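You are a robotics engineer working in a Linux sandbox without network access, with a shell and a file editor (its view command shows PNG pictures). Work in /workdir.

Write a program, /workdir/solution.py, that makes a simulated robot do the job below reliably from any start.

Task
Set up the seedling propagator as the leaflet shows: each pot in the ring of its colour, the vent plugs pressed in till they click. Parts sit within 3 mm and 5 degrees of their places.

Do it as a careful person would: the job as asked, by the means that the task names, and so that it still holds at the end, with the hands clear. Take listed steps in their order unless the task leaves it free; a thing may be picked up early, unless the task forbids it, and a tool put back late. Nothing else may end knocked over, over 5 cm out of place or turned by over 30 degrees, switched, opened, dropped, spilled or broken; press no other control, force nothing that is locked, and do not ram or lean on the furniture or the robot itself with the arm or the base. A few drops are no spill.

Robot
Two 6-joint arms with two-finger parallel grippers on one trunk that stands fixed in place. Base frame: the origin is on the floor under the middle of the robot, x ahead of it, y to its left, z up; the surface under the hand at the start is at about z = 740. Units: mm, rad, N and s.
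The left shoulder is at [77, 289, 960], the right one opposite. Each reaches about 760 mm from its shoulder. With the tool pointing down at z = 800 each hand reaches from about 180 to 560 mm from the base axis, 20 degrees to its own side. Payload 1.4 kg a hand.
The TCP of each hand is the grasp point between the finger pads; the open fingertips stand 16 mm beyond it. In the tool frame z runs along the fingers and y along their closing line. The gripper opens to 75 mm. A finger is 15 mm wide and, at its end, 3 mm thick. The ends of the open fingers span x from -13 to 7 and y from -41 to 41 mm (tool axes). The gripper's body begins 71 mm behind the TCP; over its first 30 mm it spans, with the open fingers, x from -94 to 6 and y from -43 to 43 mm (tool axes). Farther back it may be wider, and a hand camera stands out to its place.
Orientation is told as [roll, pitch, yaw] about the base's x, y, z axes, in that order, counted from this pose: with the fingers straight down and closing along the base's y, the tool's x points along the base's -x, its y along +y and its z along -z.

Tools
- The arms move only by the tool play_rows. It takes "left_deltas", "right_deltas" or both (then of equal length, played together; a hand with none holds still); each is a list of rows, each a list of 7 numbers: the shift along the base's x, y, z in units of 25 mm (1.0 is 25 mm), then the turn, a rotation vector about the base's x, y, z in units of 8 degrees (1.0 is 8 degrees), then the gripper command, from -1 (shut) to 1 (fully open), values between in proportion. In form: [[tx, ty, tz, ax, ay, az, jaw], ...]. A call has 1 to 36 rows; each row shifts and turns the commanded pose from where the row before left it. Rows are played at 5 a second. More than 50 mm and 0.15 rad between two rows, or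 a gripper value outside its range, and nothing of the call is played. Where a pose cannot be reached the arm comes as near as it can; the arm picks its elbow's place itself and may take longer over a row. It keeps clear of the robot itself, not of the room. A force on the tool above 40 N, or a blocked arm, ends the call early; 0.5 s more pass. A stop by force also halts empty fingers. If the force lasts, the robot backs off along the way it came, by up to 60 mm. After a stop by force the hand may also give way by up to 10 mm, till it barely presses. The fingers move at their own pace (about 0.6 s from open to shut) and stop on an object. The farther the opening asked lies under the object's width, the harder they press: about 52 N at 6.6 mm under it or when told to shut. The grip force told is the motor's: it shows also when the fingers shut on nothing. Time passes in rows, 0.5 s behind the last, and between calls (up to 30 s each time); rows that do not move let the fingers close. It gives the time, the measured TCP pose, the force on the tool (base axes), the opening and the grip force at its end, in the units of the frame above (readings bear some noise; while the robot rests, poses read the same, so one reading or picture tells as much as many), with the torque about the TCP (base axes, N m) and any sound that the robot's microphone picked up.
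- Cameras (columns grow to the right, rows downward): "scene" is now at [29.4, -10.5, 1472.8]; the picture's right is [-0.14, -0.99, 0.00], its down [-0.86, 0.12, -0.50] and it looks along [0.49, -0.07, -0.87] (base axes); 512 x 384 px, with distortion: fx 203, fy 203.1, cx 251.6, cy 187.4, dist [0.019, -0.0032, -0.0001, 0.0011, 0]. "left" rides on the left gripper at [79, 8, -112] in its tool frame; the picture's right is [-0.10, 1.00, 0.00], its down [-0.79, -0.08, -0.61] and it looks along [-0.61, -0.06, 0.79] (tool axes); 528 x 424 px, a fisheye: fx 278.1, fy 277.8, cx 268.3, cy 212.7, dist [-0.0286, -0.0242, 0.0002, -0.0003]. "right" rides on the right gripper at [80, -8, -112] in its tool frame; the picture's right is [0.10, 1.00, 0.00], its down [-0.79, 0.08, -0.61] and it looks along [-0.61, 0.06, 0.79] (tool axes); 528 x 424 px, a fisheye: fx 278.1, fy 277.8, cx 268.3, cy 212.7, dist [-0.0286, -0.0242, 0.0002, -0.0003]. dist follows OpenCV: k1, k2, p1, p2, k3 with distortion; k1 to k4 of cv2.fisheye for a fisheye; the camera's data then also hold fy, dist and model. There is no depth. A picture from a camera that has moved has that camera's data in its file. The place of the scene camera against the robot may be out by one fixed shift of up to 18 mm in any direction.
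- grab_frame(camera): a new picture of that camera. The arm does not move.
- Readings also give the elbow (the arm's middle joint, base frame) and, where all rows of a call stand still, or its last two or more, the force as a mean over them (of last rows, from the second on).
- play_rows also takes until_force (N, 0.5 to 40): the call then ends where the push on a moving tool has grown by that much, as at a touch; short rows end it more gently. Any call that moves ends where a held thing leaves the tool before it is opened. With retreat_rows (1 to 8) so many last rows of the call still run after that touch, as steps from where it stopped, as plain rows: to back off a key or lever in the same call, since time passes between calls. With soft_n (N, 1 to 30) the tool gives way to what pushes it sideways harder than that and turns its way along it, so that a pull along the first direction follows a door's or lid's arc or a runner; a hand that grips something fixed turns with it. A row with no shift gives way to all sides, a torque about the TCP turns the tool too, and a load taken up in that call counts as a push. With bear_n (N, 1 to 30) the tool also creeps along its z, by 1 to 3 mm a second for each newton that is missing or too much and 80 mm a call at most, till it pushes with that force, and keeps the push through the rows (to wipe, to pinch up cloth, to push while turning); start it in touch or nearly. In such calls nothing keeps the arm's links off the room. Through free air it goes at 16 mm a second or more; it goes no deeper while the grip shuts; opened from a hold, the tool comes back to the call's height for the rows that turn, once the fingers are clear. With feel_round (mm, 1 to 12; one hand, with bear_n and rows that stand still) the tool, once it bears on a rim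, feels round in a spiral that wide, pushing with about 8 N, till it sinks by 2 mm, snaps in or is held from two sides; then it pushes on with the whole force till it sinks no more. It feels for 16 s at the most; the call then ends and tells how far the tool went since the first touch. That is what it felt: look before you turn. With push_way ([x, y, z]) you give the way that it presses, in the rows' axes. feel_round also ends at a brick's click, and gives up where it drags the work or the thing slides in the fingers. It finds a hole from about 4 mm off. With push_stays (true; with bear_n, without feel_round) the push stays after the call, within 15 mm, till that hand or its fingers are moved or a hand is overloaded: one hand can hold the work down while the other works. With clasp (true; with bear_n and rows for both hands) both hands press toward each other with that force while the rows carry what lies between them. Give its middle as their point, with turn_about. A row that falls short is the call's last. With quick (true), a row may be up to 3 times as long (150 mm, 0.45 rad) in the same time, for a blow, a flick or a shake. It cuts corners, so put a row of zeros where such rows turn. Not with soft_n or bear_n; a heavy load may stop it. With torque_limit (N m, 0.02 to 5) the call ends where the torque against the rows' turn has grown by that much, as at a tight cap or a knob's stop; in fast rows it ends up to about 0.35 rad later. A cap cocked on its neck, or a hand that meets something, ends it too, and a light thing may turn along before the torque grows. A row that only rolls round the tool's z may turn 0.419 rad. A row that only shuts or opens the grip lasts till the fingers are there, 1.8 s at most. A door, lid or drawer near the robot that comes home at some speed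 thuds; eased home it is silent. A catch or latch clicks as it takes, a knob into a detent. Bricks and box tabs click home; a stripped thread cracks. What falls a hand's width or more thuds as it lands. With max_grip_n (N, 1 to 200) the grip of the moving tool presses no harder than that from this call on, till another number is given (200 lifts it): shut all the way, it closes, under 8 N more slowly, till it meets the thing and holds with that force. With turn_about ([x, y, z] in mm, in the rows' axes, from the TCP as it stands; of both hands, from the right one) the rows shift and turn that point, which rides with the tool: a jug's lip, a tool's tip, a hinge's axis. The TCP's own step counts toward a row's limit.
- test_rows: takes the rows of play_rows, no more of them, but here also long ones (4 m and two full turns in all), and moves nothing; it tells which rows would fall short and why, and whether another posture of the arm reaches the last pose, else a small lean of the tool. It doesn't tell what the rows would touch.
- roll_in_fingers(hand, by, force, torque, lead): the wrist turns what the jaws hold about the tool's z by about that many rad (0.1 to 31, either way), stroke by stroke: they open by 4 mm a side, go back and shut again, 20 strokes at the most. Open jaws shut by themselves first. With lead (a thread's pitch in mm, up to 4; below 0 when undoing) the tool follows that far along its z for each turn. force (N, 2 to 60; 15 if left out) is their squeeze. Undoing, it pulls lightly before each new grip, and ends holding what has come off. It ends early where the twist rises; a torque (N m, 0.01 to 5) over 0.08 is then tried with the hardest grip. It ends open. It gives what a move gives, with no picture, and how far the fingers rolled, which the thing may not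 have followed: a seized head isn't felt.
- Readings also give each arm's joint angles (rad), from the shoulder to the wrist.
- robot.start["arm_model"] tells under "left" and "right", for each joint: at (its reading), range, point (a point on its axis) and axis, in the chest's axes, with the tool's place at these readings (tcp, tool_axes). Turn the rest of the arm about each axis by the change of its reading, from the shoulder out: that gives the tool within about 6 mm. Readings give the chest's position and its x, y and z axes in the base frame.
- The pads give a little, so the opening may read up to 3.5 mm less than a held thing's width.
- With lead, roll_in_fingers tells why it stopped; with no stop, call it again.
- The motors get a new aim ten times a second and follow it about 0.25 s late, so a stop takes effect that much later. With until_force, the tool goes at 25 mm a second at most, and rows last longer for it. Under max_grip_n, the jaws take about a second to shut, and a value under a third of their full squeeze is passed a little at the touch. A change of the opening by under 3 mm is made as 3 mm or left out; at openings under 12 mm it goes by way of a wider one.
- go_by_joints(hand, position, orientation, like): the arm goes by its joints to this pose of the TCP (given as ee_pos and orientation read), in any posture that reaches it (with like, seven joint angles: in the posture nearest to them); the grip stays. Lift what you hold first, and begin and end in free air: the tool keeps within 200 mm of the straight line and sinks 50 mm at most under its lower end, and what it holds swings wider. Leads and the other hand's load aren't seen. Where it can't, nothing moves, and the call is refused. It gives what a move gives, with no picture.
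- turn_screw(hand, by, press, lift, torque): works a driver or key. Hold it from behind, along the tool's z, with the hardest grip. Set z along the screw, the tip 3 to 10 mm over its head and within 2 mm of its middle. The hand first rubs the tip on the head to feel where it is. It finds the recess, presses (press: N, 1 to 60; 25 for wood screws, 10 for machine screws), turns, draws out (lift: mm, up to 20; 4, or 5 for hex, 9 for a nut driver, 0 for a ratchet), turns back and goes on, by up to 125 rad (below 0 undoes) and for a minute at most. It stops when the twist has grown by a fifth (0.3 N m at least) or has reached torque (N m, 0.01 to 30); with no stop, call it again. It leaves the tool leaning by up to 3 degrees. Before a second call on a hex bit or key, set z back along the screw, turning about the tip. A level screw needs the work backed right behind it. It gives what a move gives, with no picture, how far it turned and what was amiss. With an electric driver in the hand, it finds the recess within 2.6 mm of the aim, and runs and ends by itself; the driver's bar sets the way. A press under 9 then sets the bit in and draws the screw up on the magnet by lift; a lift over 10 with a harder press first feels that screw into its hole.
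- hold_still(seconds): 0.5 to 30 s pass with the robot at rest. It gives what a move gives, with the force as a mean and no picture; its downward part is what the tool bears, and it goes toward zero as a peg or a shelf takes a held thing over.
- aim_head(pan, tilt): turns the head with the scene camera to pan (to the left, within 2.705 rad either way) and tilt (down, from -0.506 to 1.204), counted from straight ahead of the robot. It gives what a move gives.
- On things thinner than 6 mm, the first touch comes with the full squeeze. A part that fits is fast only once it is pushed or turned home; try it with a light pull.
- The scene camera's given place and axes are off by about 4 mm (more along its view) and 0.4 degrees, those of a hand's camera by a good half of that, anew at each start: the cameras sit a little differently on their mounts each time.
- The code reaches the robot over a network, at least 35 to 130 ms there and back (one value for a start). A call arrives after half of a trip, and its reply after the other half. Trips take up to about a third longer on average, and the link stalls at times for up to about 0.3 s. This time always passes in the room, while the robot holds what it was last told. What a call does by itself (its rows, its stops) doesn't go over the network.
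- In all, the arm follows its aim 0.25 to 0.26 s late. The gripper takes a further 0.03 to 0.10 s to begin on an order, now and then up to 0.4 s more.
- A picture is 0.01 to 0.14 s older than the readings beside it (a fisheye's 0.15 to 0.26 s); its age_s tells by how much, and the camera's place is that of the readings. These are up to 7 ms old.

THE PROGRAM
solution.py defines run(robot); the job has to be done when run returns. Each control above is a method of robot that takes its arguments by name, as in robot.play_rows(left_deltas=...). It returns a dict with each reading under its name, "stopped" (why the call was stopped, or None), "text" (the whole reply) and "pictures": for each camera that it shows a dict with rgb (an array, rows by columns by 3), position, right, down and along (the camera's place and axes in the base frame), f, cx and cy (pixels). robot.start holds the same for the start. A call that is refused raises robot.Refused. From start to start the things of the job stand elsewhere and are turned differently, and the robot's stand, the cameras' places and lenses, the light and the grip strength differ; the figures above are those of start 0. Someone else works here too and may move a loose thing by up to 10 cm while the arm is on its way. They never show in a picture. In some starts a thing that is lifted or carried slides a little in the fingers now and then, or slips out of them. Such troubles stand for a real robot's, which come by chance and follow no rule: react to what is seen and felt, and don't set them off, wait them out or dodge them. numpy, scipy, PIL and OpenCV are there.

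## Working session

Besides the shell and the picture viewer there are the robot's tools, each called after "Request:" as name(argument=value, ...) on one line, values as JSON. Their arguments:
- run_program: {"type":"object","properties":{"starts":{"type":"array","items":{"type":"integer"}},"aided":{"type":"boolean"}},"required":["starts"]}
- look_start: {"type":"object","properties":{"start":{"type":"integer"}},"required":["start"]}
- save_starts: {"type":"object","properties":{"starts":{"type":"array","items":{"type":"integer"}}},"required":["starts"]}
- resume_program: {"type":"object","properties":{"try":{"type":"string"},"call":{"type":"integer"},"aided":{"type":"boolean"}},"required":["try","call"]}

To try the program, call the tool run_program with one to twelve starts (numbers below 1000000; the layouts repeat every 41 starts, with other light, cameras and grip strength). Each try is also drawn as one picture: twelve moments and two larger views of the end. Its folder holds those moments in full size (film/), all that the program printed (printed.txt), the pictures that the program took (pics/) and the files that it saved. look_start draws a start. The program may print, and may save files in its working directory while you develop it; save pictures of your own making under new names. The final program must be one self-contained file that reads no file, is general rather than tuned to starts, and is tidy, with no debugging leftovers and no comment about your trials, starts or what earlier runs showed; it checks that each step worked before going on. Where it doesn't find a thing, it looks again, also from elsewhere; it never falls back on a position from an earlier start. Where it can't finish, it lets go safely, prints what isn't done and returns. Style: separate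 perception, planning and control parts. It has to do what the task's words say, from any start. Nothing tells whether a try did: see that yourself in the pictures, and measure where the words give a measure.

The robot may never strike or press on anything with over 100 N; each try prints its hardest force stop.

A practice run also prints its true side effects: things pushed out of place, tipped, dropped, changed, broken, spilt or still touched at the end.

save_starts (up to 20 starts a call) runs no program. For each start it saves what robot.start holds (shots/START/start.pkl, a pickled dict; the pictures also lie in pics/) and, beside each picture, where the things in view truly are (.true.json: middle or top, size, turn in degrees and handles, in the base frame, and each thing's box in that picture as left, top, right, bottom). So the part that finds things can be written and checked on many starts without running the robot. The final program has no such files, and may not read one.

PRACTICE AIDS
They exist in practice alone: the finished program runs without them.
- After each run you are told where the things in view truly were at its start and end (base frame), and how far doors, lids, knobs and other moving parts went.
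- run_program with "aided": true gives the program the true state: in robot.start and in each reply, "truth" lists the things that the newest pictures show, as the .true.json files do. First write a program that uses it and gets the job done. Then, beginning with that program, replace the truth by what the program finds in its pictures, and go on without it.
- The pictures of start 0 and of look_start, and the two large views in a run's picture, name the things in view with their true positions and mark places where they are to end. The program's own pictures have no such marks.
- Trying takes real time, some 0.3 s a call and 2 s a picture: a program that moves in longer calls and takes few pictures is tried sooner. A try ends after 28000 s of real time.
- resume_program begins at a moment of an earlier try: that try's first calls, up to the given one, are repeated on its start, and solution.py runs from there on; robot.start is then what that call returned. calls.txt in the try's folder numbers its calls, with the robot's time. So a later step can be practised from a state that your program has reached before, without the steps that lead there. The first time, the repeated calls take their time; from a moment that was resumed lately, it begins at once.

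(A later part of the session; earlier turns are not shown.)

```bash
cd /workdir && sed -n 331,700p src/c_percep.py
```

```text
        pixels, normals, *colours = (array[::stride] for array in (pixels, normals, track.colours, track.veiled))
        shifts = 2.0 * np.array(list(itertools.product(range(-int(reach / 2), int(reach / 2) + 1), repeat=2)))
        spots = pixels + shifts[:, None]
        fall = self.view.lookup(spots - 2 * normals, *colours) - self.view.lookup(spots + 2 * normals, *colours)
        return shifts[np.argmax(np.clip(fall, -0.3, 0.6).mean(1) * (1 - 0.25 * (length(shifts) / reach) ** 2))]

    def _find_edges(self, track, reach, shift):
        """Searches across each edge point for the end of its colour, then for the steepest change beside that."""
        pixels, normals = self._draw(track)
        steps = np.arange(-reach - 3, reach + 3.1, 0.5)
        lines = [(pixels + shift + k * normals[:, ::-1] * [1, -1])[:, None] + steps[:, None] * normals[:, None]
                 for k in (-1, 0, 1)]
        colour = sum(self.view.lookup(line, track.colours[:, None], track.veiled[:, None]) for line in lines) / 3
        rgb = sum(self.view.sample(self.view.rgb, line) for line in lines) / 3
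        fall = -6.4 * ndimage.gaussian_filter1d(colour, 1.5, order=1, mode="nearest")
        steep = length(ndimage.gaussian_filter1d(rgb, 1.2, axis=1, order=1, mode="nearest"))
        rows = np.arange(len(pixels))
        best = np.argmax((fall * np.exp(-0.5 * (steps / reach) ** 2))[:, 6:-6], 1) + 6
        strength = ramp(fall[rows, best], 0.05, 0.3)
        for _ in range(3):
            best += np.argmax([steep[rows, best + k] for k in (-1, 0, 1)], 0) - 1
        before, peak, after = (steep[rows, best + k] for k in (-1, 0, 1))
        offset = steps[best] + 0.25 * np.clip((before - after) / np.minimum(before - 2 * peak + after, -1e-6), -1, 1)
        track.found = pixels + shift + offset[:, None] * normals
        track.weights = strength * ramp(peak, 0.7, 2.5) * (peak >= np.maximum(before, after))
        filled = np.clip(colour[:, 1:len(steps) // 2].max(1), 0, 1)
        track.fill = np.average(filled, weights=1.001 - (track.colours == COLOURS.index("light")))

    def _misses(self, track):
        """How far each edge point lies from its edge (pixels), and how that changes with the belief's frames."""
        points = carry(track.thing.world, track.points)
        moved = carry(inverse(self.camera.world), points + np.vstack([np.zeros(3), 0.01 * np.eye(3)])[:, None])
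        across = ((self.view.pixels(moved) - track.found) * track.normals).sum(-1)
        slope = (across[1:] - across[0]).T / 0.01
        return across[0], self.belief.slopes(track.thing, points, slope) - self.belief.slopes(self.camera, points, slope)

    def _improve(self, tracks, scale):
        """One robust Gauss-Newton step. The errors along one outline are alike, so many points count for less each.

        Blur makes a small part look wider or narrower than it is, so its width is not taken to tell its distance.
        """
        self.normal, pull = self.prior.copy(), self.prior @ self.drift
        for track in tracks:
            miss, slopes = self._misses(track)
            trust = track.weights / (1 + (miss / scale) ** 2) / (max(0.45, 0.4 * scale) ** 2 * (1 + track.count / 60))
            swell = trust @ slopes / (trust.sum() + 1 / (0.6 if track.thing.kind.is_round else 0.1) ** 2)
            self.normal += (slopes - swell).T @ (trust[:, None] * slopes)
            pull += (slopes - swell).T @ (trust * miss)
            track.match = (np.minimum(2 * track.weights, 1) * ramp(np.abs(miss), 1.6, 0.8)).mean()
        step = -np.linalg.solve(self.normal, pull)
        self.drift += step
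        for frame in self.belief.frames:
            frame.move_by(step[self.belief.slot(frame)])


def try_pose(shot, thing, deviations, screens):
    """Fits a stand-in for a part from a guessed pose, with the camera held fixed; gives its track."""
    belief = Belief()
    belief.reset(thing, deviations)
    return Fit(shot.view, Frame(pose=shot.camera), belief, [thing], screens).run()[thing]


class Finder:
    """Searches a stretch of the table for parts, in one picture that is laid flat at several heights."""
    CELL, LEVEL, RIM, COARSE = 3.0, 6.0, 45, 4

    def __init__(self, shot, area):
        self.shot, self.view, self.corner = shot, shot.view, np.r_[area[0], TABLE]
        nodes = (np.arange(0, (b - a) / self.CELL + 2 * self.RIM, self.COARSE) for a, b in zip(*area))
        x, y = ((cells + (self.COARSE - 1) / 2 - self.RIM) * self.CELL for cells in nodes)
        self.nodes = self.corner + np.stack(np.meshgrid(x, y, [0], indexing="ij"), -1)[:, :, 0]

    def _flat(self, level, colour):
        """How much of a colour each cell of a level plane has."""
        pixels = self.view.pixels(carry(inverse(self.shot.camera), self.nodes + self.LEVEL * level * UP))
        pixels = cv2.resize(pixels.astype(np.float32), None, fx=self.COARSE, fy=self.COARSE)
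        image = np.clip(self.view.maps[..., colour], 0, 1) * self.view.field
        return cv2.GaussianBlur(self.view.sample(image, pixels), (0, 0), 0.6)

    @staticmethod
    def _probes(kind, rest):
        """Points just inside and just outside the outline of a part that rests so, with their colours and signs."""
        standing = kind.is_round and not rest.lies
        points, _, outward, colours = kind.edges(carry(inverse(rest.pose), [-280 * standing, 0, 400]), 0.012)
        chosen = np.flatnonzero(colours != COLOURS.index("light"))
        chosen = chosen[::max(1, len(chosen) // 40)]
        inside, outside = (2.5, 6) if kind.is_round else (3, 9)
        probes = np.vstack([points[chosen] - inside * outward[chosen], points[chosen] + outside * outward[chosen]])
        return carry(rest.pose, probes), np.tile(colours[chosen], 2), np.repeat([1, -1], len(chosen)) / len(chosen)

    def guesses(self, kind, rest, count):
        """The poses at which the probes meet their colours best."""
        probes, colours, signs = self._probes(kind, rest)
        rows, columns = self.COARSE * np.array(self.nodes.shape[:2]) - 2 * self.RIM
        flat = functools.lru_cache(maxsize=None)(self._flat)
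        yaws = np.arange(0, 360, (15 if rest.lies else 45) if kind.is_round else 8) * DEG
        scores = np.zeros((len(yaws), rows, columns), np.float32)
        for score, yaw in zip(scores, yaws):
            cells = np.rint(probes @ about_z(yaw).T / [self.CELL, self.CELL, self.LEVEL]).astype(int)
            for (i, j, level), colour, sign in zip(cells + [self.RIM, self.RIM, 0], colours, signs):
                score += np.float32(sign) * flat(level, colour)[i:i + rows, j:j + columns]
        best = scores.max(0)
        peaks = np.argwhere((best == ndimage.maximum_filter(best, 13)) & (best > 0.2))
        peaks = sorted(peaks, key=lambda peak: -best[tuple(peak)])[:count]
        return [make_pose(self.corner + [self.CELL * i, self.CELL * j, 0], about_z(yaws[scores[:, i, j].argmax()]))
                for i, j in peaks]

    def find(self, kind, rest, screens, count=4):
        """Sightings of a kind of part that rests in a given way: how sure each is, and its pose."""
        eye, sightings = self.shot.camera[:3, 3], []
        for guess in self.guesses(kind, rest, count):
            thing = Thing(kind, pose=guess @ rest.pose)
            track = try_pose(self.shot, thing, thing.spread(7, 10, 2, 6), screens)
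            sight = thing.pose[:3, 3] - eye
            place = eye + sight * (TABLE + rest.pose[2, 3] - eye[2]) / sight[2]
            sightings.append((track.quality * track.in_view, rest.below(make_pose(place, thing.pose[:3, :3]))))
        return sightings


class Eye:
    """The frames that lead from one arm's readings to its true tool and camera, each with its own kind of error."""
    PLAY = spread(1.3, 1.2, 0.22, 0.2)
    SAG = np.array([0.008, 0.01, 0.018, 0.026, 0.028, 0.04])

    def __init__(self, arm, mount, belief):
        self.arm, self.belief, self.last_joints = arm, belief, None
        self.base = Frame()
        self.posture = Posture(arm, self.base)
        self.flange = Frame(self.posture)
        self.tool = Frame(self.flange)
        self.camera = Frame(self.tool, mount)
        self.posture.read(arm.inverse(make_pose([380, 280 * arm.sign, 900], FINGERS_DOWN)))
        for frame, deviations in ((self.base, spread(7, 5)), (self.posture, self.SAG), (self.flange, spread(7, 5)),
                                  (self.tool, self.PLAY), (self.camera, spread(2.5, 2.5, 0.2, 0.2))):
            belief.reset(frame, deviations)
        belief.pin(self.tool, 3)

    def move_to(self, joints):
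        """Takes the joints' readings at a new picture; the farther they moved, the less of the old play holds."""
        moved = 0 if self.last_joints is None else np.abs(joints - self.last_joints).sum()
        keep = 0.9 * np.exp(-moved / 0.4)
        self.posture.read(joints)
        self.tool.pose, self.last_joints = nudged(np.eye(4), keep * step_between(np.eye(4), self.tool.pose)), joints
        self.belief.reset(self.tool, self.PLAY, keep)
        self.belief.loosen(self.posture, np.full(6, 0.0015 * np.sqrt(moved)))

    def joints_for(self, tools):
        """The readings at which the true tool has one or many given poses."""
        poses = inverse(self.base.pose) @ tools @ inverse(self.flange.pose @ self.tool.pose)
        return self.arm.inverse(poses) - self.posture.offsets

    def tool_at(self, joints):
        return self.base.pose @ self.arm.forward(joints + self.posture.offsets) @ self.flange.pose @ self.tool.pose


def squeezed(thing, hold, tool):
    """The pose that a thing takes when the fingers close on it: square to their pads and midway between them."""
    own, across = thing.world, tool[:3, 1]
    line = unit(across - own[:3, 2] * (own[:3, 2] @ across)) if thing.kind.is_round else own[:3, :3] @ hold[:3, 1]
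    pivot = make_pose(carry(own @ hold, PAD_MIDDLE))
    step = np.r_[across * (across @ (tool[:3, 3] - pivot[:3, 3])), turn_between(line, across)]
    return nudged(pivot, step) @ inverse(pivot) @ own


def slid(pose, angle, way):
    """The pose, in the tool's frame, of a held part that has turned between the pads and slid some way down."""
    return make_pose(PAD_MIDDLE, about_y(angle)) @ make_pose(-PAD_MIDDLE) @ pose @ make_pose(-way * UP)


class Shot:
    """A picture with the readings that belong to it."""

    def __init__(self, eye, picture, opening, held):
        self.eye, self.joints, self.opening = eye, eye.posture.joints, opening
        self.tool, self.camera = eye.tool.world, eye.camera.world
        self.view = View(picture, self.camera)
        self.load = [(held.kind, held.pose)] if held else []

    def riders(self, tool):
        """The hand and what it holds, with the tool at a given pose."""
        return [Thing(kind, pose=tool @ pose) for kind, pose in [(hand_kind(round(self.opening)), np.eye(4)), *self.load]]


class Scene:
    """All that is known of the parts and of the hands' true poses."""
    WHOLE_TABLE = np.array([[170, -740], [850, 580]])

    def __init__(self, parts):
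        self.belief, self.parts, self.deck = Belief(), parts, Thing(make_deck())
        self.lost, self.doubted, self.fallen = set(parts), set(), set()

    @property
    def things(self):
        """The parts whose places are known."""
        return [part for part in self.parts if self.lost.isdisjoint(part.lineage())]

    def attach(self, thing, parent, deviations, world=None):
        """Ties a thing to the frame that now carries it (None for the table)."""
        world = thing.world if world is None else world
        thing.parent, thing.pose = parent, inverse(parent.world) @ world if parent else world
        self.belief.reset(thing, deviations)
        self.lost.discard(thing)
        self.doubted.discard(thing)

    def screens(self, shot, subject, tool=None):
        """What may hide a subject in a shot, or would if the shot were taken with the tool at another pose."""
        standing = [thing for thing in self.things if thing is not subject and shot.eye.tool not in thing.lineage()]
        riders = shot.riders(shot.tool if tool is None else tool)
        return [self.deck, *standing, *(riders[:1] if subject.parent is shot.eye.tool else riders)]

    def would_see(self, shot, tool, thing):
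        """Which part of a thing's edges a shot would show if it were taken with the tool at another pose."""
        track = Track(thing)
        track.choose_edges(shot.view, tool @ shot.eye.camera.pose, self.screens(shot, thing, tool))
        return track.seen

    def calibrate(self, shot):
        """Finds how the camera sits on the hand, from the outline of the open fingers."""
        fingers = Thing(OpenFingers(shot.opening), shot.eye.tool)
        Fit(shot.view, shot.eye.camera, self.belief, [fingers], []).run()

    def observe(self, shot):
        """Updates the poses from a shot and notes the things that it misses; gives the track of each thing."""
        shot.eye.move_to(shot.joints)
        things = self.things
        for thing in things:
            self.belief.loosen(thing, thing.spread(0.2, yaw=0.05) * (0.4 if thing.parent else 1))
        hand = Thing(hand_kind(round(shot.opening)), shot.eye.tool)
        tracks = Fit(shot.view, shot.eye.camera, self.belief, things, [*things, hand, self.deck]).run()
        shot.tool, shot.camera = shot.eye.tool.world, shot.eye.camera.world
        self.doubted |= {thing for thing in things if tracks[thing].absent}
        self.doubted -= {thing for thing in things if tracks[thing].good and tracks[thing].in_view > 0.5}
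        return tracks

    def refit(self, thing, shot, parent, poses, deviations, least_count=10, least_match=0.42):
        """Tries other poses for a thing, in a parent's frame, and takes one that the shot bears out much better."""
        frame, screens = Frame(pose=parent.world) if parent else Frame(), self.screens(shot, thing)
        poses = [inverse(frame.pose) @ thing.world, *poses]
        tracks = [try_pose(shot, Thing(thing.kind, frame, pose), deviations, screens) for pose in poses]
        best = max(tracks, key=lambda track: track.evidence)
        better = best.match > least_match and best.count >= least_count
        better &= best.evidence > 1.15 * max(tracks[0].evidence, 0) + 2
        DBG.note("   refit", *[f"{t.count}/{t.match:.2f}/t{lean(t.thing.world) / DEG:.0f}" for t in (tracks[0], best)], better)  # dbg
        if better:
            self.attach(thing, parent, deviations, best.thing.world)
        return better

    def turn_over(self, thing, shot):
        """Tests whether a fallen part whose ends look alike from afar points the other way, and corrects that."""
        if thing not in self.fallen or len(thing.kind.rests) < 3:
            return False
        pose = thing.world @ make_pose(thing.kind.height * UP, about_x(np.pi))
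        return self.refit(thing, shot, None, [thing.kind.rest_at(pose).below(pose)], thing.spread(3, 0.5, 0, 3), 10, 0.6)

    def is_taken(self, kind, pose):
        """Whether a known thing already stands where this one is thought to be."""
        middle = carry(pose, kind.hull.centre)
        return any(other.kind.hull.distance(carry(inverse(other.world), middle)) < 6 for other in self.things)

    def support(self, thing, pose, shots):
        """How well all shots together bear out a small part near this pose, and the pose that they agree on."""
        guess, belief, sure, total = Thing(thing.kind, pose=pose), Belief(), 0, 0.4
        belief.reset(guess, guess.spread(6, yaw=4))
        for shot in sorted(shots, key=lambda shot: length(shot.camera[:3, 3] - pose[:3, 3])):
            belief.loosen(guess, spread(1.2, 0.5))
            track = Fit(shot.view, Frame(pose=shot.camera), belief, [guess], self.screens(shot, thing)).run()[guess]
            sure, total = sure + track.quality * track.in_view ** 2, total + track.in_view ** 2
        return sure / total, make_pose([*guess.pose[:2, 3], pose[2, 3]], guess.pose[:3, :3])

    def locate(self, thing, finders, least=0.5):
        """Looks for a lost thing all over the finders' shots, and enters it if it is there.

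        A thing that was seen before may lie on its side now, and one that has fallen may even stand on its head.
        """
        kind = thing.kind
        rests = kind.rests[:3 if thing in self.fallen else 2 if thing in self.belief.frames else 1]
        sightings = [sighting for rest in rests for sighting in self._sightings(thing, rest, finders)]
        DBG.note("   sightings", *[f"{q:.2f}/{p[:2, 3].round()}t{lean(p) / DEG:.0f}" for q, p in sightings])  # dbg
        quality, pose = max(sightings, key=lambda sighting: sighting[0], default=(0, None))
        if quality > least:
            if kind.name == "tray" and pose[:3, 0] @ thing.world[:3, 0] < 0:
                pose = pose @ kind.turns[1]
            self.attach(thing, None, Thing(kind, pose=pose).spread(6 if kind.is_round else 25, yaw=4), pose)
            if is_lying(pose):
                self.fallen.add(thing)
        return quality > least

    def _sightings(self, thing, rest, finders):
        kind, sightings = thing.kind, []
        found = [s for finder in finders for s in finder.find(kind, rest, self.screens(finder.shot, thing))]
        for quality, pose in sorted(found, key=lambda sighting: -sighting[0]):
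            is_new = all(length(pose[:2, 3] - other[:2, 3]) > 14 for _, other in sightings)
            if quality > 0.5 and is_new and not self.is_taken(kind, pose):
                sightings.append((quality, pose))
        if kind.is_round:
            return [self.support(thing, pose, [finder.shot for finder in finders]) for _, pose in sightings[:7]]
        return sightings

    def relocate(self, thing, shots):
        """Looks for a thing around its last place; tells whether it was found."""
        area = np.clip(thing.world[:2, 3] + [[-170], [170]], *self.WHOLE_TABLE)
        self.lost.add(thing)
        found = self.locate(thing, [Finder(shot, area) for shot in shots])
        self.lost.discard(thing)
        if found:
            self.observe(shots[-1])
        return found

    def survey(self, shots, least):
        """Finds the large parts first: they show how the arms sag, which sharpens the search for the small ones."""
        for large in (True, False):
            finders = [Finder(shot, self.WHOLE_TABLE) for shot in shots]
            for thing in (part for part in self.parts if part in self.lost and part.kind.is_round != large):
                if self.locate(thing, finders, least) and large:
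                    for shot in sorted(shots, key=lambda shot: length(shot.camera[:3, 3] - thing.pose[:3, 3])):
                        self.observe(shot)
                    finders = [Finder(shot, self.WHOLE_TABLE) for shot in shots]
            for shot in shots:
                self.observe(shot)
```

```bash
cd /workdir && cat src/d_plan.py
```

```text
# ======================================================================================================================
# Planning
# ======================================================================================================================

HOVER, GUIDE_ROOM = 45.0, 33.0
# With the tool above this height the fingertips clear the tallest loose part.
SAFE_HEIGHT = TABLE + 126
APPROACH_GAP, RELEASE_GAP = 18, 10
# The arm is unsteady when its elbow is bent by less than this.
EASY_ELBOW = 0.62
TILTS = np.arange(-50, 61, 5) * DEG
RELAY_COST, TRAY_COST, CLEARING_COST = 3.0, 4.0, 5.0


class Seat:
    """Where a part goes: on which other part (None for the table), how exactly, and through which gates.

    A gate is a height above the seat at which the part enters an opening, with how well it must be lined up there.
    """

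    def __init__(self, parent, pose, tolerance=np.inf, gates=()):
        self.parent, self.pose, self.tolerance, self.gates = parent, pose, tolerance, gates
        self.hover = GUIDE_ROOM + (gates[0][0] if gates else 0)

    @property
    def world(self):
        return self.parent.world @ self.pose if self.parent else self.pose

    def miss(self, thing):
        """The step (shift and turn, in the base's axes) from a part to the nearest pose in which it fits the seat."""
        own, seat = thing.world, self.world
        if thing.kind.is_round:
            return np.r_[seat[:3, 3] - own[:3, 3], turn_between(own[:3, 2], seat[:3, 2])]
        return min((step_between(own, seat @ other) for other in thing.kind.turns), key=lambda step: length(step[3:]))

    def fault(self, thing):
        """How far the farthest corner of a part is from its place."""
        corners = thing.kind.hull.vertices * ([0.7, 0.7, 0.6] if thing.kind.is_round else 1)
        return length(carry(nudged(thing.world, self.miss(thing)), corners) - carry(thing.world, corners)).max()

    def has_taken(self, thing):
        """Whether a part that is still held is in far enough to be let go."""
        if thing.kind.is_round:
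            return -self.miss(thing)[2] < self.gates[-1][0] / 2 and length(self.miss(thing)[:2]) < 8
        return self.fault(thing) < self.tolerance

    def settled(self, thing):
        """The pose of a part that stands squarely on this seat, at the spot where it is seen."""
        local = inverse(self.world) @ thing.world
        return self.world @ make_pose([*local[:2, 3], 0], about_z(heading(local)))


class Ground:
    """What stands around the kit: the robot's deck, the leaflets, and maybe low things beside the kit's own area."""
    CELL, CORNER, SHAPE = 2.0, np.array([-100, -900]), (560, 850)

    def __init__(self, things, leaflets):
        middles, outside = np.array([thing.world[:3, 3] for thing in things]), np.ones(self.SHAPE, np.uint8)
        self.near = max(middles[:, 0].min() + 10, DECK_FRONT + 80)
        corners = list(itertools.product(*np.c_[middles.min(0), middles.max(0)]))
        self.draw(outside, np.vstack([corners, *(carry(thing.world, thing.kind.vertices) for thing in things)]), 0)
        self.unknown = np.float32(TABLE + 22 * (ndimage.distance_transform_edt(outside) * self.CELL > 26))
        places = np.moveaxis(np.indices(self.SHAPE), 0, -1) * self.CELL + self.CORNER
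        self.fixed = np.float32(DECK_TOP + 14) * (places[..., 0] < DECK_FRONT + 12)
        for leaflet in leaflets:
            behind, aside = np.moveaxis((places - leaflet[:2, 3]) @ leaflet[:2, :2], -1, 0)
            sheet = TABLE + np.minimum((behind + 18) / np.tan(LEAFLET_LEAN), LEAFLET_HEIGHT)
            self.fixed = np.maximum(self.fixed, np.float32(sheet * (np.abs(aside) < LEAFLET_HALF + 10)))

    @classmethod
    def cells(cls, points):
        return np.clip(np.rint((points[..., :2] - cls.CORNER) / cls.CELL), 0, np.array(cls.SHAPE) - 1).astype(np.int32)

    @classmethod
    def draw(cls, grid, points, value):
        cv2.fillConvexPoly(grid, cv2.convexHull(cls.cells(points)[:, ::-1].copy()), value)


class Relief:
    """The heights of all that stands on the table but the part to be moved, widened by several margins."""
    MARGINS, COSTS = (2, 5, 10, 18), (np.inf, 2.5, 0.6, 0.2)

    def __init__(self, ground, things, moved):
        self.ground, heights = ground, ground.unknown.copy()
        if moved:
            ground.draw(heights, carry(moved.world, moved.rest.sole(45)), TABLE)
        pieces = [carry(thing.world, solid.vertices) for thing in things if moved not in thing.lineage()
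                  for solid in thing.kind.bulk]
        for piece in sorted(pieces, key=lambda piece: piece[:, 2].max()):
            ground.draw(heights, piece, piece[:, 2].max())
        disks = (length(np.moveaxis(np.mgrid[-9:10, -9:10], 0, -1)) * ground.CELL <= margin for margin in self.MARGINS)
        self.layers = np.stack([cv2.dilate(np.maximum(heights, ground.fixed), np.uint8(disk)) for disk in disks], -1)

    def headroom(self, poses, points):
        """For each pose and margin, how far the lowest of the points that ride on the pose is above the relief."""
        world = points @ np.swapaxes(poses[..., :3, :3], -1, -2) + poses[..., None, :3, 3]
        cells = self.ground.cells(world)
        return (world[..., 2:] - self.layers[cells[..., 0], cells[..., 1]]).min(-2)

    def crowding(self, poses, points):
        return np.where(self.headroom(poses, points) < 1.0, self.COSTS, 0).sum(-1)

    def free_spots(self, kind, rest, room):
        """Poses within the kit's own area at which a part can rest with this much room around it."""
        places = itertools.product(np.arange(self.ground.near + 60 * rest.lies, 680, 18), range(-520, 400, 18), [TABLE])
        yaws = range(0, 360, 30) if rest.lies else [0] if kind.is_round else range(0, 180, 15)
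        turns = [about_z(yaw * DEG) for yaw in yaws]
        poses = np.array([make_pose(place, axes) for place in places for axes in turns]) @ rest.pose
        poses = poses[self.headroom(poses, rest.sole(0)[::5])[:, 2] > -1]
        return poses[self.headroom(poses, rest.sole(room - self.MARGINS[2]))[:, 2] > -1]


class Holds:
    """Ways to hold a part: the grips, and for each the tool's pose in the part's frame."""

    def __init__(self, kind, pairs):
        self.kind, self.grips, self.tools = kind, [grip for grip, _ in pairs], np.array([tool for _, tool in pairs])
        self.costs = np.array([grip.cost for grip in self.grips])


@functools.lru_cache(maxsize=None)
def holds_of(kind, rest):
    """All grips of a resting part at all tilts at which the hand is clear of the pieces that it does not pinch."""
    pairs = []
    for grip, tilt in itertools.product(rest.grips, TILTS):
        points = carry(grip.tool(tilt), hand_points(grip.opening(APPROACH_GAP)))
        pinched = np.r_[grip.place, grip.top - 0.5]
        if kind.is_round or all(solid.distance(points[points[:, 2] > (grip.top + 6) * (solid.distance(pinched) < 0)]).min() > 2
                                for solid in kind.bulk):
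            pairs.append((grip, inverse(rest.pose) @ grip.tool(tilt)))
    return Holds(kind, pairs)


class Reach:
    """Tells what poses of the tool cost one arm."""

    def __init__(self, eye):
        self.eye, self.shunned = eye, []

    def strain(self, tools, fine):
        """Little where the arm is at ease, the camera looks down at the work and nothing has gone wrong before."""
        eye = self.eye
        joints, raised = eye.joints_for(tools), eye.joints_for(make_pose(HOVER * UP) @ tools)
        margin = np.minimum(eye.arm.margin(joints), eye.arm.margin(raised) + 0.08)
        camera = tools[..., :3, :3] @ eye.camera.pose[:3, 3]
        slant, ahead = np.arccos(unit(camera)[..., 2]) / DEG, tools[..., 0, 3] + camera[..., 0] - DECK_FRONT
        cost = 2.5 * ramp(margin, 0.4, 0.05) ** 2 + 0.15 * (joints[..., 4] - np.pi / 2) ** 2 + 0.04 * joints[..., 5] ** 2
        cost += (1.0 if fine else 0.3) * ((slant - 45) / 21) ** 2 * (1 + ramp(slant, 60, 85))
        cost += 8 * ramp(margin, 0.14, 0.02) + 3 * ramp(ahead, 25, -10) + 6 * fine * ramp(slant, 22, 12)
        for other in self.shunned:
            apart = (tools - other)[..., :3, :] / [0.5, 0.5, 0.5, 90]
            cost += 2 * np.exp(-(apart ** 2).sum((-2, -1)))
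        return np.where((margin > 0.02) & (ahead > -10), cost, np.inf)

    def strains(self, holds, poses, fine):
        """For poses of a part and holds on it: the tool's poses for each of the part's turns, and their strain."""
        tools = (poses[..., None, :, :] @ holds.kind.turns)[..., None, :, :, :] @ holds.tools[:, None]
        able, costs = (np.abs(tools[..., 2, 1]) < 0.25) & (tools[..., 2, 2] < -0.42), np.full(tools.shape[:-2], np.inf)
        costs[able] = self.strain(tools[able], fine)
        return tools, costs + holds.costs[:, None]

    def least_strains(self, holds, poses, fine):
        """The strain for each of many poses of a part and each hold, at the best of the part's turns."""
        return np.concatenate([self.strains(holds, some, fine)[1].min(-1)
                               for some in np.array_split(poses, len(poses) // 30 + 1)])

    def best_tools(self, holds, pose, relief, gap, fine, leeway=0.0):
        """For each hold on a part at one pose: the cost and the tool's pose at the best of the part's turns."""
        tools, costs = self.strains(holds, pose, fine)
        for grip, tool, cost in zip(holds.grips, tools, costs):
            able = np.isfinite(cost)
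            cost[able] += relief.crowding(make_pose(leeway * UP) @ tool[able], hand_points(grip.opening(gap)))
        return costs.min(1), tools[np.arange(len(costs)), costs.argmin(1)]


class Move:
    """A plan to carry a part to a seat: by which arm and grip, and with which poses of the tool at its start and end."""

    def __init__(self, cost, thing, eye, grip, start, end, seat):
        self.cost, self.thing, self.eye, self.grip, self.seat = cost, thing, eye, grip, seat
        self.start, self.end, self.hold = start, end, inverse(thing.world) @ start


def cheapest(moves):
    return min(moves, key=lambda move: move.cost)


class Planner:
    """Chooses arms, grips, free spots, viewpoints and paths for the scene as it is known now."""

    def __init__(self, scene, eyes, leaflets):
        self.scene, self.eyes, self.ground = scene, eyes, Ground(scene.things, leaflets)
        self.reaches = {eye: Reach(eye) for eye in eyes}

    def relief(self, moved=None, without=()):
        return Relief(self.ground, [thing for thing in self.scene.things if thing not in without], moved)

    def shun(self, eye, tool):
        self.reaches[eye].shunned.append(tool)

    # Moves

    def _ends(self, thing, pose, relief, gap=APPROACH_GAP, fine=False):
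        """The costs and tool poses at one end of a part's move, for each arm and hold."""
        holds = holds_of(thing.kind, thing.rest)
        found = [reach.best_tools(holds, pose, relief, gap, fine) for reach in self.reaches.values()]
        return np.array([costs for costs, _ in found]), np.array([tools for _, tools in found])

    def _strains(self, thing, poses, fine):
        holds = holds_of(thing.kind, thing.rest)
        return np.stack([reach.least_strains(holds, poses, fine) for reach in self.reaches.values()], 1)

    def _move(self, thing, start, end, later, seat):
        """The move with the arm and hold that suit both its ends best; later is the cost of what must follow it."""
        costs = start[0] + end[0] + later
        arm, k = np.unravel_index(np.argmin(costs), costs.shape)
        grip = holds_of(thing.kind, thing.rest).grips[k]
        return Move(costs[arm, k], thing, self.eyes[arm], grip, start[1][arm, k], end[1][arm, k], seat)

    def _relays(self, thing, start, spots, relief, onward):
        """Some good moves to free spots, given what the way on from there costs with each arm and hold."""
        strains, ways = self._strains(thing, spots, False), 0.002 * length(spots[:, :3, 3] - thing.world[:3, 3])
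        moves = []
        for k in np.argsort((start[0] + strains).min((1, 2)) + (strains + onward).min((1, 2)) + ways)[:80]:
            end = self._ends(thing, spots[k], relief)
            moves.append(self._move(thing, start, end, (end[0] + onward).min() + RELAY_COST + ways[k], Seat(None, spots[k])))
            if sum(np.isfinite(move.cost) for move in moves) == 12:
                break
        return moves

    def _toward(self, thing, seat, relief):
        """The move straight to a seat, or to a free spot from which the part is taken anew."""
        if thing.rest is not thing.kind.rests[0]:
            return self._righting(thing, seat, relief)
        start, end = self._ends(thing, thing.world, relief), self._ends(thing, seat.world, relief, RELEASE_GAP, True)
        best = self._move(thing, start, end, 0, seat)
        for room, worth_it in ((30, start[0].min() + end[0].min() + RELAY_COST), (16, 1000)):
            if best.cost > worth_it:
                spots = relief.free_spots(thing.kind, thing.rest, room)
                best = cheapest([best, *self._relays(thing, start, spots, relief, end[0])])
        return best

    def _righting(self, thing, seat, relief):
        """The move that turns a fallen part a quarter turn toward upright, or first lays it where that is easier."""
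        kind, rest, start = thing.kind, thing.rest, self._ends(thing, thing.world, relief)
        spots = relief.free_spots(kind, kind.rests[kind.rests.index(rest) - 1], 30)
        moves = [self._move(thing, start, start, np.inf, seat), *self._relays(thing, start, spots, relief, 0)]
        if cheapest(moves).cost > start[0].min() + 2 * RELAY_COST:
            easiest = spots[np.unique(self._strains(thing, spots, False).argmin(0))]
            onward = np.min([self._ends(thing, spot, relief)[0] for spot in easiest], 0) + RELAY_COST
            moves += self._relays(thing, start, relief.free_spots(kind, rest, 30)[::5], relief, onward)
        return cheapest(moves)

    def _with_clearing(self, thing, plan):
        """The move that a plan gives or, if it is much better without some small parts, a move of one of those."""
        best = plan(self.relief(thing))
        loose = [other for other in self.scene.things if other.kind.is_round and not other.parent and other is not thing]
        if best.cost < 3 * CLEARING_COST or not loose:
            return best
        bare = plan(self.relief(thing, loose))
        points = hand_points(bare.grip.opening(APPROACH_GAP))
        needed = np.vstack([carry(bare.start, points), carry(bare.end, points), carry(bare.seat.world, thing.rest.sole(8))])

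        def room(kind, poses):
            low = needed[needed[:, 2] < TABLE + kind.height + 3, :2]
            return length(poses[..., None, :2, 3] - low).min(-1, initial=np.inf) - kind.vertices[:, 0].max()

        blockers = [other for other in loose if room(other.kind, other.world) < 20]
        cost = bare.cost + CLEARING_COST * len(blockers)
        moves = []
        for other in blockers if cost < best.cost else []:
            relief = self.relief(other)
            spots = relief.free_spots(other.kind, other.rest, 20)
            spots = spots[room(other.kind, spots) > 32]
            moves += self._relays(other, self._ends(other, other.world, relief), spots, relief, 0)
        return next((move for move in sorted(moves, key=lambda move: move.cost) if np.isfinite(move.cost)), best)

    def move(self, thing, seat):
        """The next move on a part's way to its seat."""
        return self._with_clearing(thing, lambda relief: self._toward(thing, seat, relief))

    def first_of(self, seats):
        """The next move for several parts whose order is free: that of the part which would lose most by waiting."""
        moves = [self.move(thing, seat) for thing, seat in seats.items()]
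        others = [thing for thing in self.scene.things if thing not in seats]

        def loss(thing, move):
            placed = [Thing(other.kind, pose=seat.world) for other, seat in seats.items() if other is not thing]
            last = self._toward(thing, seats[thing], Relief(self.ground, others + placed, thing))
            return min(last.cost, 50) - move.cost - (CLEARING_COST if move.thing is not thing else 0)

        return moves[np.argmax([loss(*pair) for pair in zip(seats, moves)])] if len(moves) > 1 else moves[0]

    def pair_off(self, things, seats):
        """The order of two like seats in which they suit two like parts best."""
        return min((seats, seats[::-1]),
                   key=lambda order: sum(min(self.move(*pair).cost, 50) for pair in zip(things, order)))

    def tray_move(self, tray, places):
        """A move of the empty tray to a spot that the arms reach much better, or None if it is well where it is."""
        relief = self.relief(tray)
        spots = np.concatenate([[tray.world], relief.free_spots(tray.kind, tray.rest, 26)])
        totals = 0.01 * length(spots[:, :3, 3] - spots[0, :3, 3])
        for thing, place in places.items():
            taking = np.minimum(self._ends(thing, thing.world, self.relief(thing))[0], 30)
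            seating = np.minimum(self._strains(thing, spots @ place, True), 30)
            totals += np.minimum((taking + seating).min((1, 2)), taking.min() + seating.min((1, 2)) + RELAY_COST + 0.5)
        self.totals = totals  # dbg
        start = self._ends(tray, tray.world, relief)
        best = cheapest(self._move(tray, start, self._ends(tray, spots[k], relief), totals[k] + TRAY_COST,
                                   Seat(None, spots[k])) for k in np.argsort(totals)[:40])
        return best if best.cost < totals[0] else None

    @staticmethod
    def _hold_now(move):
        return Holds(move.thing.kind, [(move.grip, inverse(move.thing.world) @ move.eye.tool.world)])

    def seating(self, move, seat):
        """The cost and the tool's pose for putting a part on a seat as it is held now."""
        costs, tools = self.reaches[move.eye].best_tools(self._hold_now(move), seat.world, self.relief(move.thing),
                                                         RELEASE_GAP, True, leeway=3.0)
        return costs[0], tools[0]

    def aside(self, move):
        """A free spot nearby at which a part can be set down as it is held now, or None."""
        kind, relief = move.thing.kind, self.relief(move.thing)
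        for rest, room in itertools.product(kind.rests, (30, 16)):
            spots = relief.free_spots(kind, rest, room)
            costs = 0.01 * length(spots[:, :3, 3] - move.thing.world[:3, 3])
            costs += self.reaches[move.eye].least_strains(self._hold_now(move), spots, False)[:, 0]
            for seat in (Seat(None, spots[k]) for k in np.argsort(costs)[:60]):
                if np.isfinite(self.seating(move, seat)[0]):
                    return seat
        return None

    # Viewpoints

    @staticmethod
    def _riding_points(opening, held):
        load = [held.kind.rests[0].sole(0), held.kind.hull.vertices] if held else []
        return np.vstack([hand_points(round(opening)), *(carry(held.pose, points) for points in load)])

    def _view_costs(self, shot, thing, tools, held=None):
        costs = self.reaches[shot.eye].strain(tools, False)
        costs += self.relief(held).crowding(make_pose(-15 * UP) @ tools, self._riding_points(shot.opening, held))
        costs += 3 * ramp(unit(carry(tools, shot.eye.camera.pose[:3, 3]) - thing.middle)[:, 2], np.cos(35 * DEG), 1)
        for k in np.flatnonzero(np.isfinite(costs)):
            costs[k] += 6 * (1 - self.scene.would_see(shot, tools[k], thing))
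        return costs

    def outlooks(self, thing, shots, count=3):
        """Arms and poses from which an empty hand sees a thing well, each from another side; shots give the cameras."""
        place, tools = thing.middle, []
        above = max(SAFE_HEIGHT + 15 - place[2], thing.kind.height / 2 + 70)
        for yaw, tilt, back in itertools.product(range(-90, 91, 30), (-15, 5, 25, 45), (0, 40)):
            axes = about_z(yaw * DEG) @ about_y(-tilt * DEG) @ FINGERS_DOWN
            way = axes[:, 2] / axes[2, 2] * above + back * unit(axes[:, 0] * [1, 1, 0])
            tools.append(make_pose(place + way, axes))
        tools, found = np.array(tools), []
        costs = np.array([self._view_costs(shot, thing, tools) for shot in shots])
        cameras = carry(tools, shots[0].eye.camera.pose[:3, 3])
        while len(found) < count and np.isfinite(costs.min()):
            arm, k = np.unravel_index(np.argmin(costs), costs.shape)
            found.append((shots[arm].eye, tools[k]))
            costs += 6 * ramp(length(cameras - cameras[k]), 200, 40)
        return found

    def beside(self, shot, held, tool, thing):
        """A pose near a given one from which the camera sees a thing past the large part that the hand holds."""
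        tools = np.array([shifted(tool, way) for reach in (90, 150) for way in circle(reach, 0, count=8)] + [tool])
        costs = self._view_costs(shot, thing, tools, held) + 0.006 * length(tools[:, :3, 3] - tool[:3, 3])
        return tools[np.argmin(costs)] if np.isfinite(costs.min()) else tool

    # Paths

    def path(self, eye, start, goal, opening, held=None):
        """Legs of joint waypoints from start to goal: up, across as low as is safe, and down."""
        relief, points = self.relief(held), self._riding_points(opening, held)
        ends, tries = [eye.tool_at(start), eye.tool_at(goal)], []
        for height in np.arange(min(ends[0][2, 3], ends[1][2, 3], 1050), 1060, 12):
            rises = [max(height - end[2, 3], 0) for end in ends]
            up, down = (eye.arm.within(eye.joints_for(np.array([shifted(end, z * UP) for z in np.linspace(0, rise, 8)])),
                                       min(EASY_ELBOW, joints[2])) for end, rise, joints in zip(ends, rises, (start, goal)))
            across = np.linspace(up[-1], down[-1], 40)
            room = relief.headroom(np.array([eye.tool_at(joints) for joints in across]), points)[:, -1].min()
            tries.append((min(room, 22), -height, [up, across, down[::-1]]))
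            if room > 22:
                break
        return max(tries, key=lambda entry: entry[:2])[2]
```

```bash
cd /workdir && sed -n 1,300p src/e_control.py
```

```text
# ======================================================================================================================
# Control
# ======================================================================================================================

# Poses of the left hand (mirrored for the right) high above the table: x, y, z, tilt and yaw in degrees.
PARK = (230, 430, 1000, 0, 0)
SURVEYS = [[(430, 400, 970, 10, 0), (500, 250, 970, 15, 0), (400, 160, 970, 10, -10), (230, 120, 980, 0, -10), PARK],
           [(320, 540, 950, 0, 40), (500, 470, 950, 30, 0), (540, 330, 950, 30, -25), (500, 90, 950, 25, -10),
            (330, 60, 940, 5, -55), (290, 270, 950, -10, 0), PARK]]
# What a miss counts for (in mm) for each mm or rad along and about x, y and z.
MISS_WEIGHTS = np.array([1, 1, 0.4, 20, 20, 70])
# Where a part is tried in turn when it catches on a rim: mm along and across the line of sight.
PECKS = [(0, 0), (0, 0), (-1.5, 0), (1.5, 0), (0, 1.3), (0, -1.3), (-2.8, 0), (2.8, 0)]
MAX_ROUNDS, MAX_ATTEMPTS = 80, 10


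class Mishap(Exception):
    """A move went wrong, and the job goes on from how things stand now."""


class Unfinished(Exception):
    """A step of the job cannot be done."""


def raised(step, height):
    return step + np.r_[height * UP, 0, 0, 0]


class Hand:
    """Moves one arm and its gripper.

    Friction lets each joint rest anywhere in a band around its command. The band's middle drifts and is learnt.
    """
    BAND = np.array([0.0025, 0.019, 0.008, 0.006, 0.005, 0.004])
    STRIDE = 3.5

    def __init__(self, robot, side, belief):
        self.robot, self.side, self.arm = robot, side, Arm(side)
        tool = self.arm.forward(self._read_joints(robot.start))
        self.eye = Eye(self.arm, inverse(tool) @ camera_pose(robot.start["pictures"][side]), belief)
        self.jaw, self.parked, self.clicked, self.shot = 75.0, False, False, None
        self.move, self.width = None, 0.0
        self._read(robot.start)
        self.command, self.middle = self.joints, np.zeros(6)

    @property
    def tool(self):
        return self.eye.tool.world

    @property
    def held(self):
        return self.move.thing if self.move else None

    def _read_joints(self, reply):
        """The third of the seven readings belongs to no joint of these arms."""
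        return np.delete(reply[self.side + "_joint angles"], 2)

    def _read(self, reply):
        self.joints = self._read_joints(reply)
        self.opening, self.force = reply[self.side + "_opening"], np.array(reply[self.side + "_contact_force"])
        if self.held and self.held.kind.snaps and any(word in str(reply.get("heard")) for word in ("snap", "click")):
            self.clicked = True
        self.eye.posture.read(self.joints)

    def play(self, commands, rests=1, **options):
        """Plays commands for the joints, one a row."""
        rows, last = [], self.arm.forward(self.command)
        for pose in map(self.arm.forward, commands):
            step = step_between(last, pose)
            parts = int(max(length(step[:3]) / 48, length(step[3:]) / 0.14)) + 1
            rows, last = rows + [[*step[:3] / 25 / parts, *step[3:] / (8 * DEG) / parts]] * parts, pose
        rows = [[*map(float, row), self.jaw / 37.5 - 1] for row in rows + [[0] * 6] * rests]
        self.parked = False
        for first in range(0, len(rows), 36):
            reply = self.robot.play_rows(**{self.side + "_deltas": rows[first:first + 36]}, **options)
            self._read(reply)
            DBG.played(self, commands, reply)  # dbg
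            if reply["stopped"] or "out of reach" in reply["text"]:
                self.restart()
                reason = (reply["stopped"] or "out of reach").split(": ")[-1].split(";")[0]
                raise Mishap(f"the {self.side} arm was stopped ({reason})")
        self.command = commands[-1] if len(commands) else self.command

    def restart(self):
        """Makes the pose in which the arm stands its commanded one."""
        reply = self.robot.hold_still(seconds=1.0)
        self._read(reply)
        self.command, self.middle = self.joints, np.zeros(6)
        with contextlib.suppress(self.robot.Refused):
            self._read(self.robot.go_by_joints(hand=self.side, position=reply[self.side + "_ee_pos"],
                                               orientation=reply[self.side + "_orientation"],
                                               like=reply[self.side + "_joint angles"]))

    def follow(self, waypoints, learn=True, rests=1):
        """Takes the joints through waypoints, with the command of each moving joint at the leading end of its band."""
        commands, last, ways = [], self.joints, np.zeros(6)
        for joints in waypoints:
            moving = np.abs(joints - last) > 0.0004
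            ways, last = np.where(moving, np.sign(joints - last), ways), np.where(moving, joints, last)
            command = last + self._bounded(self.middle, last) + ways * self.BAND
            commands.append(np.clip(command, *self.arm.LIMITS.T + [[0.005], [-0.005]]))
        self.play(commands, rests + 3 * int(min(self.joints[2], last[2]) < EASY_ELBOW + 0.15))
        lag = self.command - self.joints
        if np.abs(lag).max() > 0.15:
            DBG.note("RESTART", lag.round(3).tolist())  # dbg
            self.restart()
        elif learn:
            friction = np.where(ways, ways * self.BAND, np.clip(lag - self.middle, -self.BAND, self.BAND))
            self.middle = self._bounded(self.middle + 0.4 * (lag - friction - self.middle), self.joints)
        if self.held and self.opening < self.width - 3.5:
            raise Mishap(f"the {self.held.kind.name} slipped")

    @staticmethod
    def _bounded(middle, joints):
        """A nearly stretched arm falls shorter of its command than a bent one."""
        bound = 0.04 + 0.06 * ramp(joints[2], 0.8, 0.65)
        return np.clip(middle, -bound, bound)

    def relax(self):
        """Stops pushing on whatever the hand touches."""
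        self.follow([self.joints])

    def travel(self, legs):
        """Follows legs of waypoints, each with a gentle start and end."""
        waypoints = [self.joints]
        for leg in (leg for leg in legs if np.abs(leg[-1] - leg[0]).max() > 0.002):
            poses = [self.arm.forward(joints) for joints in leg]
            steps = np.array([step_between(*pair) for pair in zip(poses, poses[1:])])
            needs = [length(steps[:, :3]) / 28, length(steps[:, 3:]) / 0.085, np.abs(np.diff(leg, axis=0)).max(1) / 0.05]
            times = np.r_[0, np.cumsum(np.max(needs, 0) + 1e-6)]
            marks = times[-1] * (1 - np.cos(np.linspace(0, np.pi, int(times[-1]) + 5)[1:])) / 2
            waypoints += list(np.array([np.interp(marks, times, column) for column in leg.T]).T)
        self.follow(waypoints, rests=2)

    def go_high(self, x, y, z, tilt, yaw):
        """Goes straight to a pose high above the table, given as for the left hand."""
        axes = about_z(self.arm.sign * yaw * DEG) @ about_y(-tilt * DEG) @ FINGERS_DOWN
        self.travel([np.linspace(self.joints, self.arm.inverse(make_pose([x, self.arm.sign * y, z], axes)), 20)])

    def _change(self, frame, step, spare_shoulder):
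        """The change of the joints for a small step of a frame that rides with the tool."""
        weights = np.array([1, 1, 1, 25, 25, 60])
        slopes = self.arm.jacobian(self.joints + self.eye.posture.offsets, frame.world[:3, 3]) * weights[:, None]
        slopes[:, 1] *= not spare_shoulder
        return np.linalg.solve(slopes.T @ slopes + 4 * np.eye(6), slopes.T @ (step * weights))

    def steer(self, frame, step, spare_shoulder=False, learn=True, elbow=0.46):
        """Shifts a frame that rides with the tool, and turns the tool about it.

        The shoulder's joint sticks and then jumps, so small steps are left to the others, at the cost of a slight lean.
        """
        pivot = make_pose(frame.world[:3, 3])

        def way(count):
            tools = [nudged(pivot, step * k / count) @ inverse(pivot) @ self.tool for k in range(1, count + 1)]
            return self.arm.within(self.eye.joints_for(np.array(tools)), elbow)

        if length(step[:3]) > 9 and not spare_shoulder or length(step[3:]) > 0.06:
            rows = max(length(step[:3]) / 11, length(step[3:]) / 0.04, np.abs(way(1) - self.joints).max() / 0.035)
            waypoints = way(int(rows) + 2)
        else:
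            change = self._change(frame, step, spare_shoulder or abs(self._change(frame, step, False)[1]) < 0.014)
            rows = int(np.abs(change).max() / 0.035) + 2
            waypoints = self.arm.within(np.linspace(self.joints, self.joints + change, rows + 1)[1:])
        self.follow(waypoints, learn)

    def settle(self, frame, miss, tolerance):
        """Steers a frame that rides with the tool until its miss, as the readings give it, is within the tolerance."""
        for attempt in range(6):
            if length(miss() * MISS_WEIGHTS) < tolerance * (1 + 0.15 * attempt):
                break
            self.steer(frame, miss())

    def lower(self, frame, miss, floor, gate=0.0):
        """Lowers a frame in short steps till it is this high above where it has no miss; tells if the way was free.

        Once it is well past the height of a gate, it is pushed on against some rubbing.
        """
        aim = -miss()[2]
        while aim > floor:
            aim = max(aim - self.STRIDE, floor)
            self.steer(frame, raised(miss(), aim), learn=False)
            lag = -miss()[2] - aim
            DBG.note("   lower", aim, miss(), self.force)  # dbg
            if lag > 8 or lag > 2.5 and self.force[2] > (6 if aim + lag < gate - 3 else 3):
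                return False
        return True

    def press(self, frame):
        """Pushes straight down, harder and harder, till something clicks. Each joint leads by its share of the load."""
        start, lead = self.command, self.arm.jacobian(self.joints, frame.world[:3, 3])[2] / -self.arm.STIFFNESS
        force = 0
        while not self.clicked and force < 27:
            force += 3
            self.play([start + lead * (force - 1.5), start + lead * force])
        DBG.note("pressed", force, self.force, self.clicked)  # dbg
        self.play([start + lead * force * k / 3 for k in (2, 1, 0)])
        return self.clicked

    def rise(self, height):
        if height > 3:
            self.steer(self.eye.tool, raised(np.zeros(6), height), elbow=min(EASY_ELBOW, self.joints[2]))

    def set_jaw(self, opening, **options):
        self.jaw = float(opening)
        self.play([], rests=2, **options)

    def shoot(self):
        reply = self.robot.grab_frame(camera=self.side)
        DBG.shot(self, reply)  # dbg
        self.shot = Shot(self.eye, reply["pictures"][self.side], self.opening, self.held)
        return self.shot

    def park(self):
        if not self.parked:
            self.rise(920 - self.tool[2, 3])
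            self.go_high(*PARK)
            self.parked = True


class Workplace:
    """Both hands and what they see: looking, searching, taking and putting."""

    def __init__(self, robot, parts):
        self.robot, self.scene, self.planner, self.aim = robot, Scene(parts), None, None
        self.hands = {hand.eye: hand for hand in (Hand(robot, side, self.scene.belief) for side in ("left", "right"))}

    # Moving about

    def park(self, but=None):
        for hand in self.hands.values():
            if hand is not but:
                hand.park()

    def go_over(self, hand, tool, height=0.0, opening=None):
        """Takes a hand to some height over a pose, with the other one out of the way. An empty hand keeps high."""
        self.aim, tool = (hand.eye, tool), shifted(tool, height * UP)
        self.park(but=hand)
        if opening:
            hand.rise(SAFE_HEIGHT - hand.tool[2, 3])
            hand.jaw = float(opening)
        goal = hand.arm.within(hand.eye.joints_for(tool), EASY_ELBOW)
        hand.travel(self.planner.path(hand.eye, hand.joints, goal, opening or hand.opening, hand.held))
        if length(step_between(hand.tool, tool) * [1, 1, 1, 150, 150, 150]) > 40:
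            raise Mishap(f"the {hand.side} hand did not get there")

    # Looking

    def begin(self):
        """Finds the leaflets with the head's camera and the parts with those of the hands."""
        self.park()
        self.robot.aim_head(pan=0.0, tilt=0.85)
        leaflets = find_leaflets(self.robot.grab_frame(camera="scene")["pictures"]["scene"])
        self.survey()
        self.planner = Planner(self.scene, list(self.hands), leaflets)

    def survey(self):
        """Looks over the whole table for the lost parts; if one is missing, again from elsewhere and less strictly."""
        shots = []
        for poses, least in zip(SURVEYS, (0.5, 0.35)):
            self.park()
            for hand in self.hands.values():
                hand.jaw = 75.0
                for pose in poses:
                    hand.go_high(*pose)
                    shots.append(hand.shoot())
                    self.scene.calibrate(shots[-1])
                hand.parked = True
            self.scene.survey(shots, least)
            for hand in self.hands.values():
                hand.eye.move_to(hand.joints)
            DBG.scene(self, "survey")  # dbg
            if not self.scene.lost:
                return
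        raise Unfinished("not found: " + ", ".join(thing.kind.name for thing in self.scene.lost))

    def look(self, hand, *shifted_things):
        """Takes a picture and updates the scene, allowing for some things having been shifted a little."""
        for thing in shifted_things:
            self.scene.belief.loosen(thing, thing.spread(2.5, yaw=1.5))
        tracks = self.scene.observe(hand.shoot())
        DBG.tracks(self, hand, tracks)  # dbg
        return tracks

    def look_again(self, hand, *shifted_things):
        """Lets the arm come to rest and takes another picture, allowing for more play in the arm than is usual."""
        hand.play([], rests=4)
        self.scene.belief.loosen(hand.eye.tool, 3 * Eye.PLAY)
        DBG.note("AGAIN")  # dbg
        return self.look(hand, *shifted_things)

    def expect(self, hand, thing, tracks):
        """Makes sure that the picture shows a thing where it was seen last or, if it is hidden, what it is joined to."""
        def shows():
            joined = [track for other, track in tracks.items() if other.root is thing.root and track.good]
            return tracks[thing].good or tracks[thing].in_view < 0.5 and sum(track.count for track in joined) > 40

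        if not shows():
```

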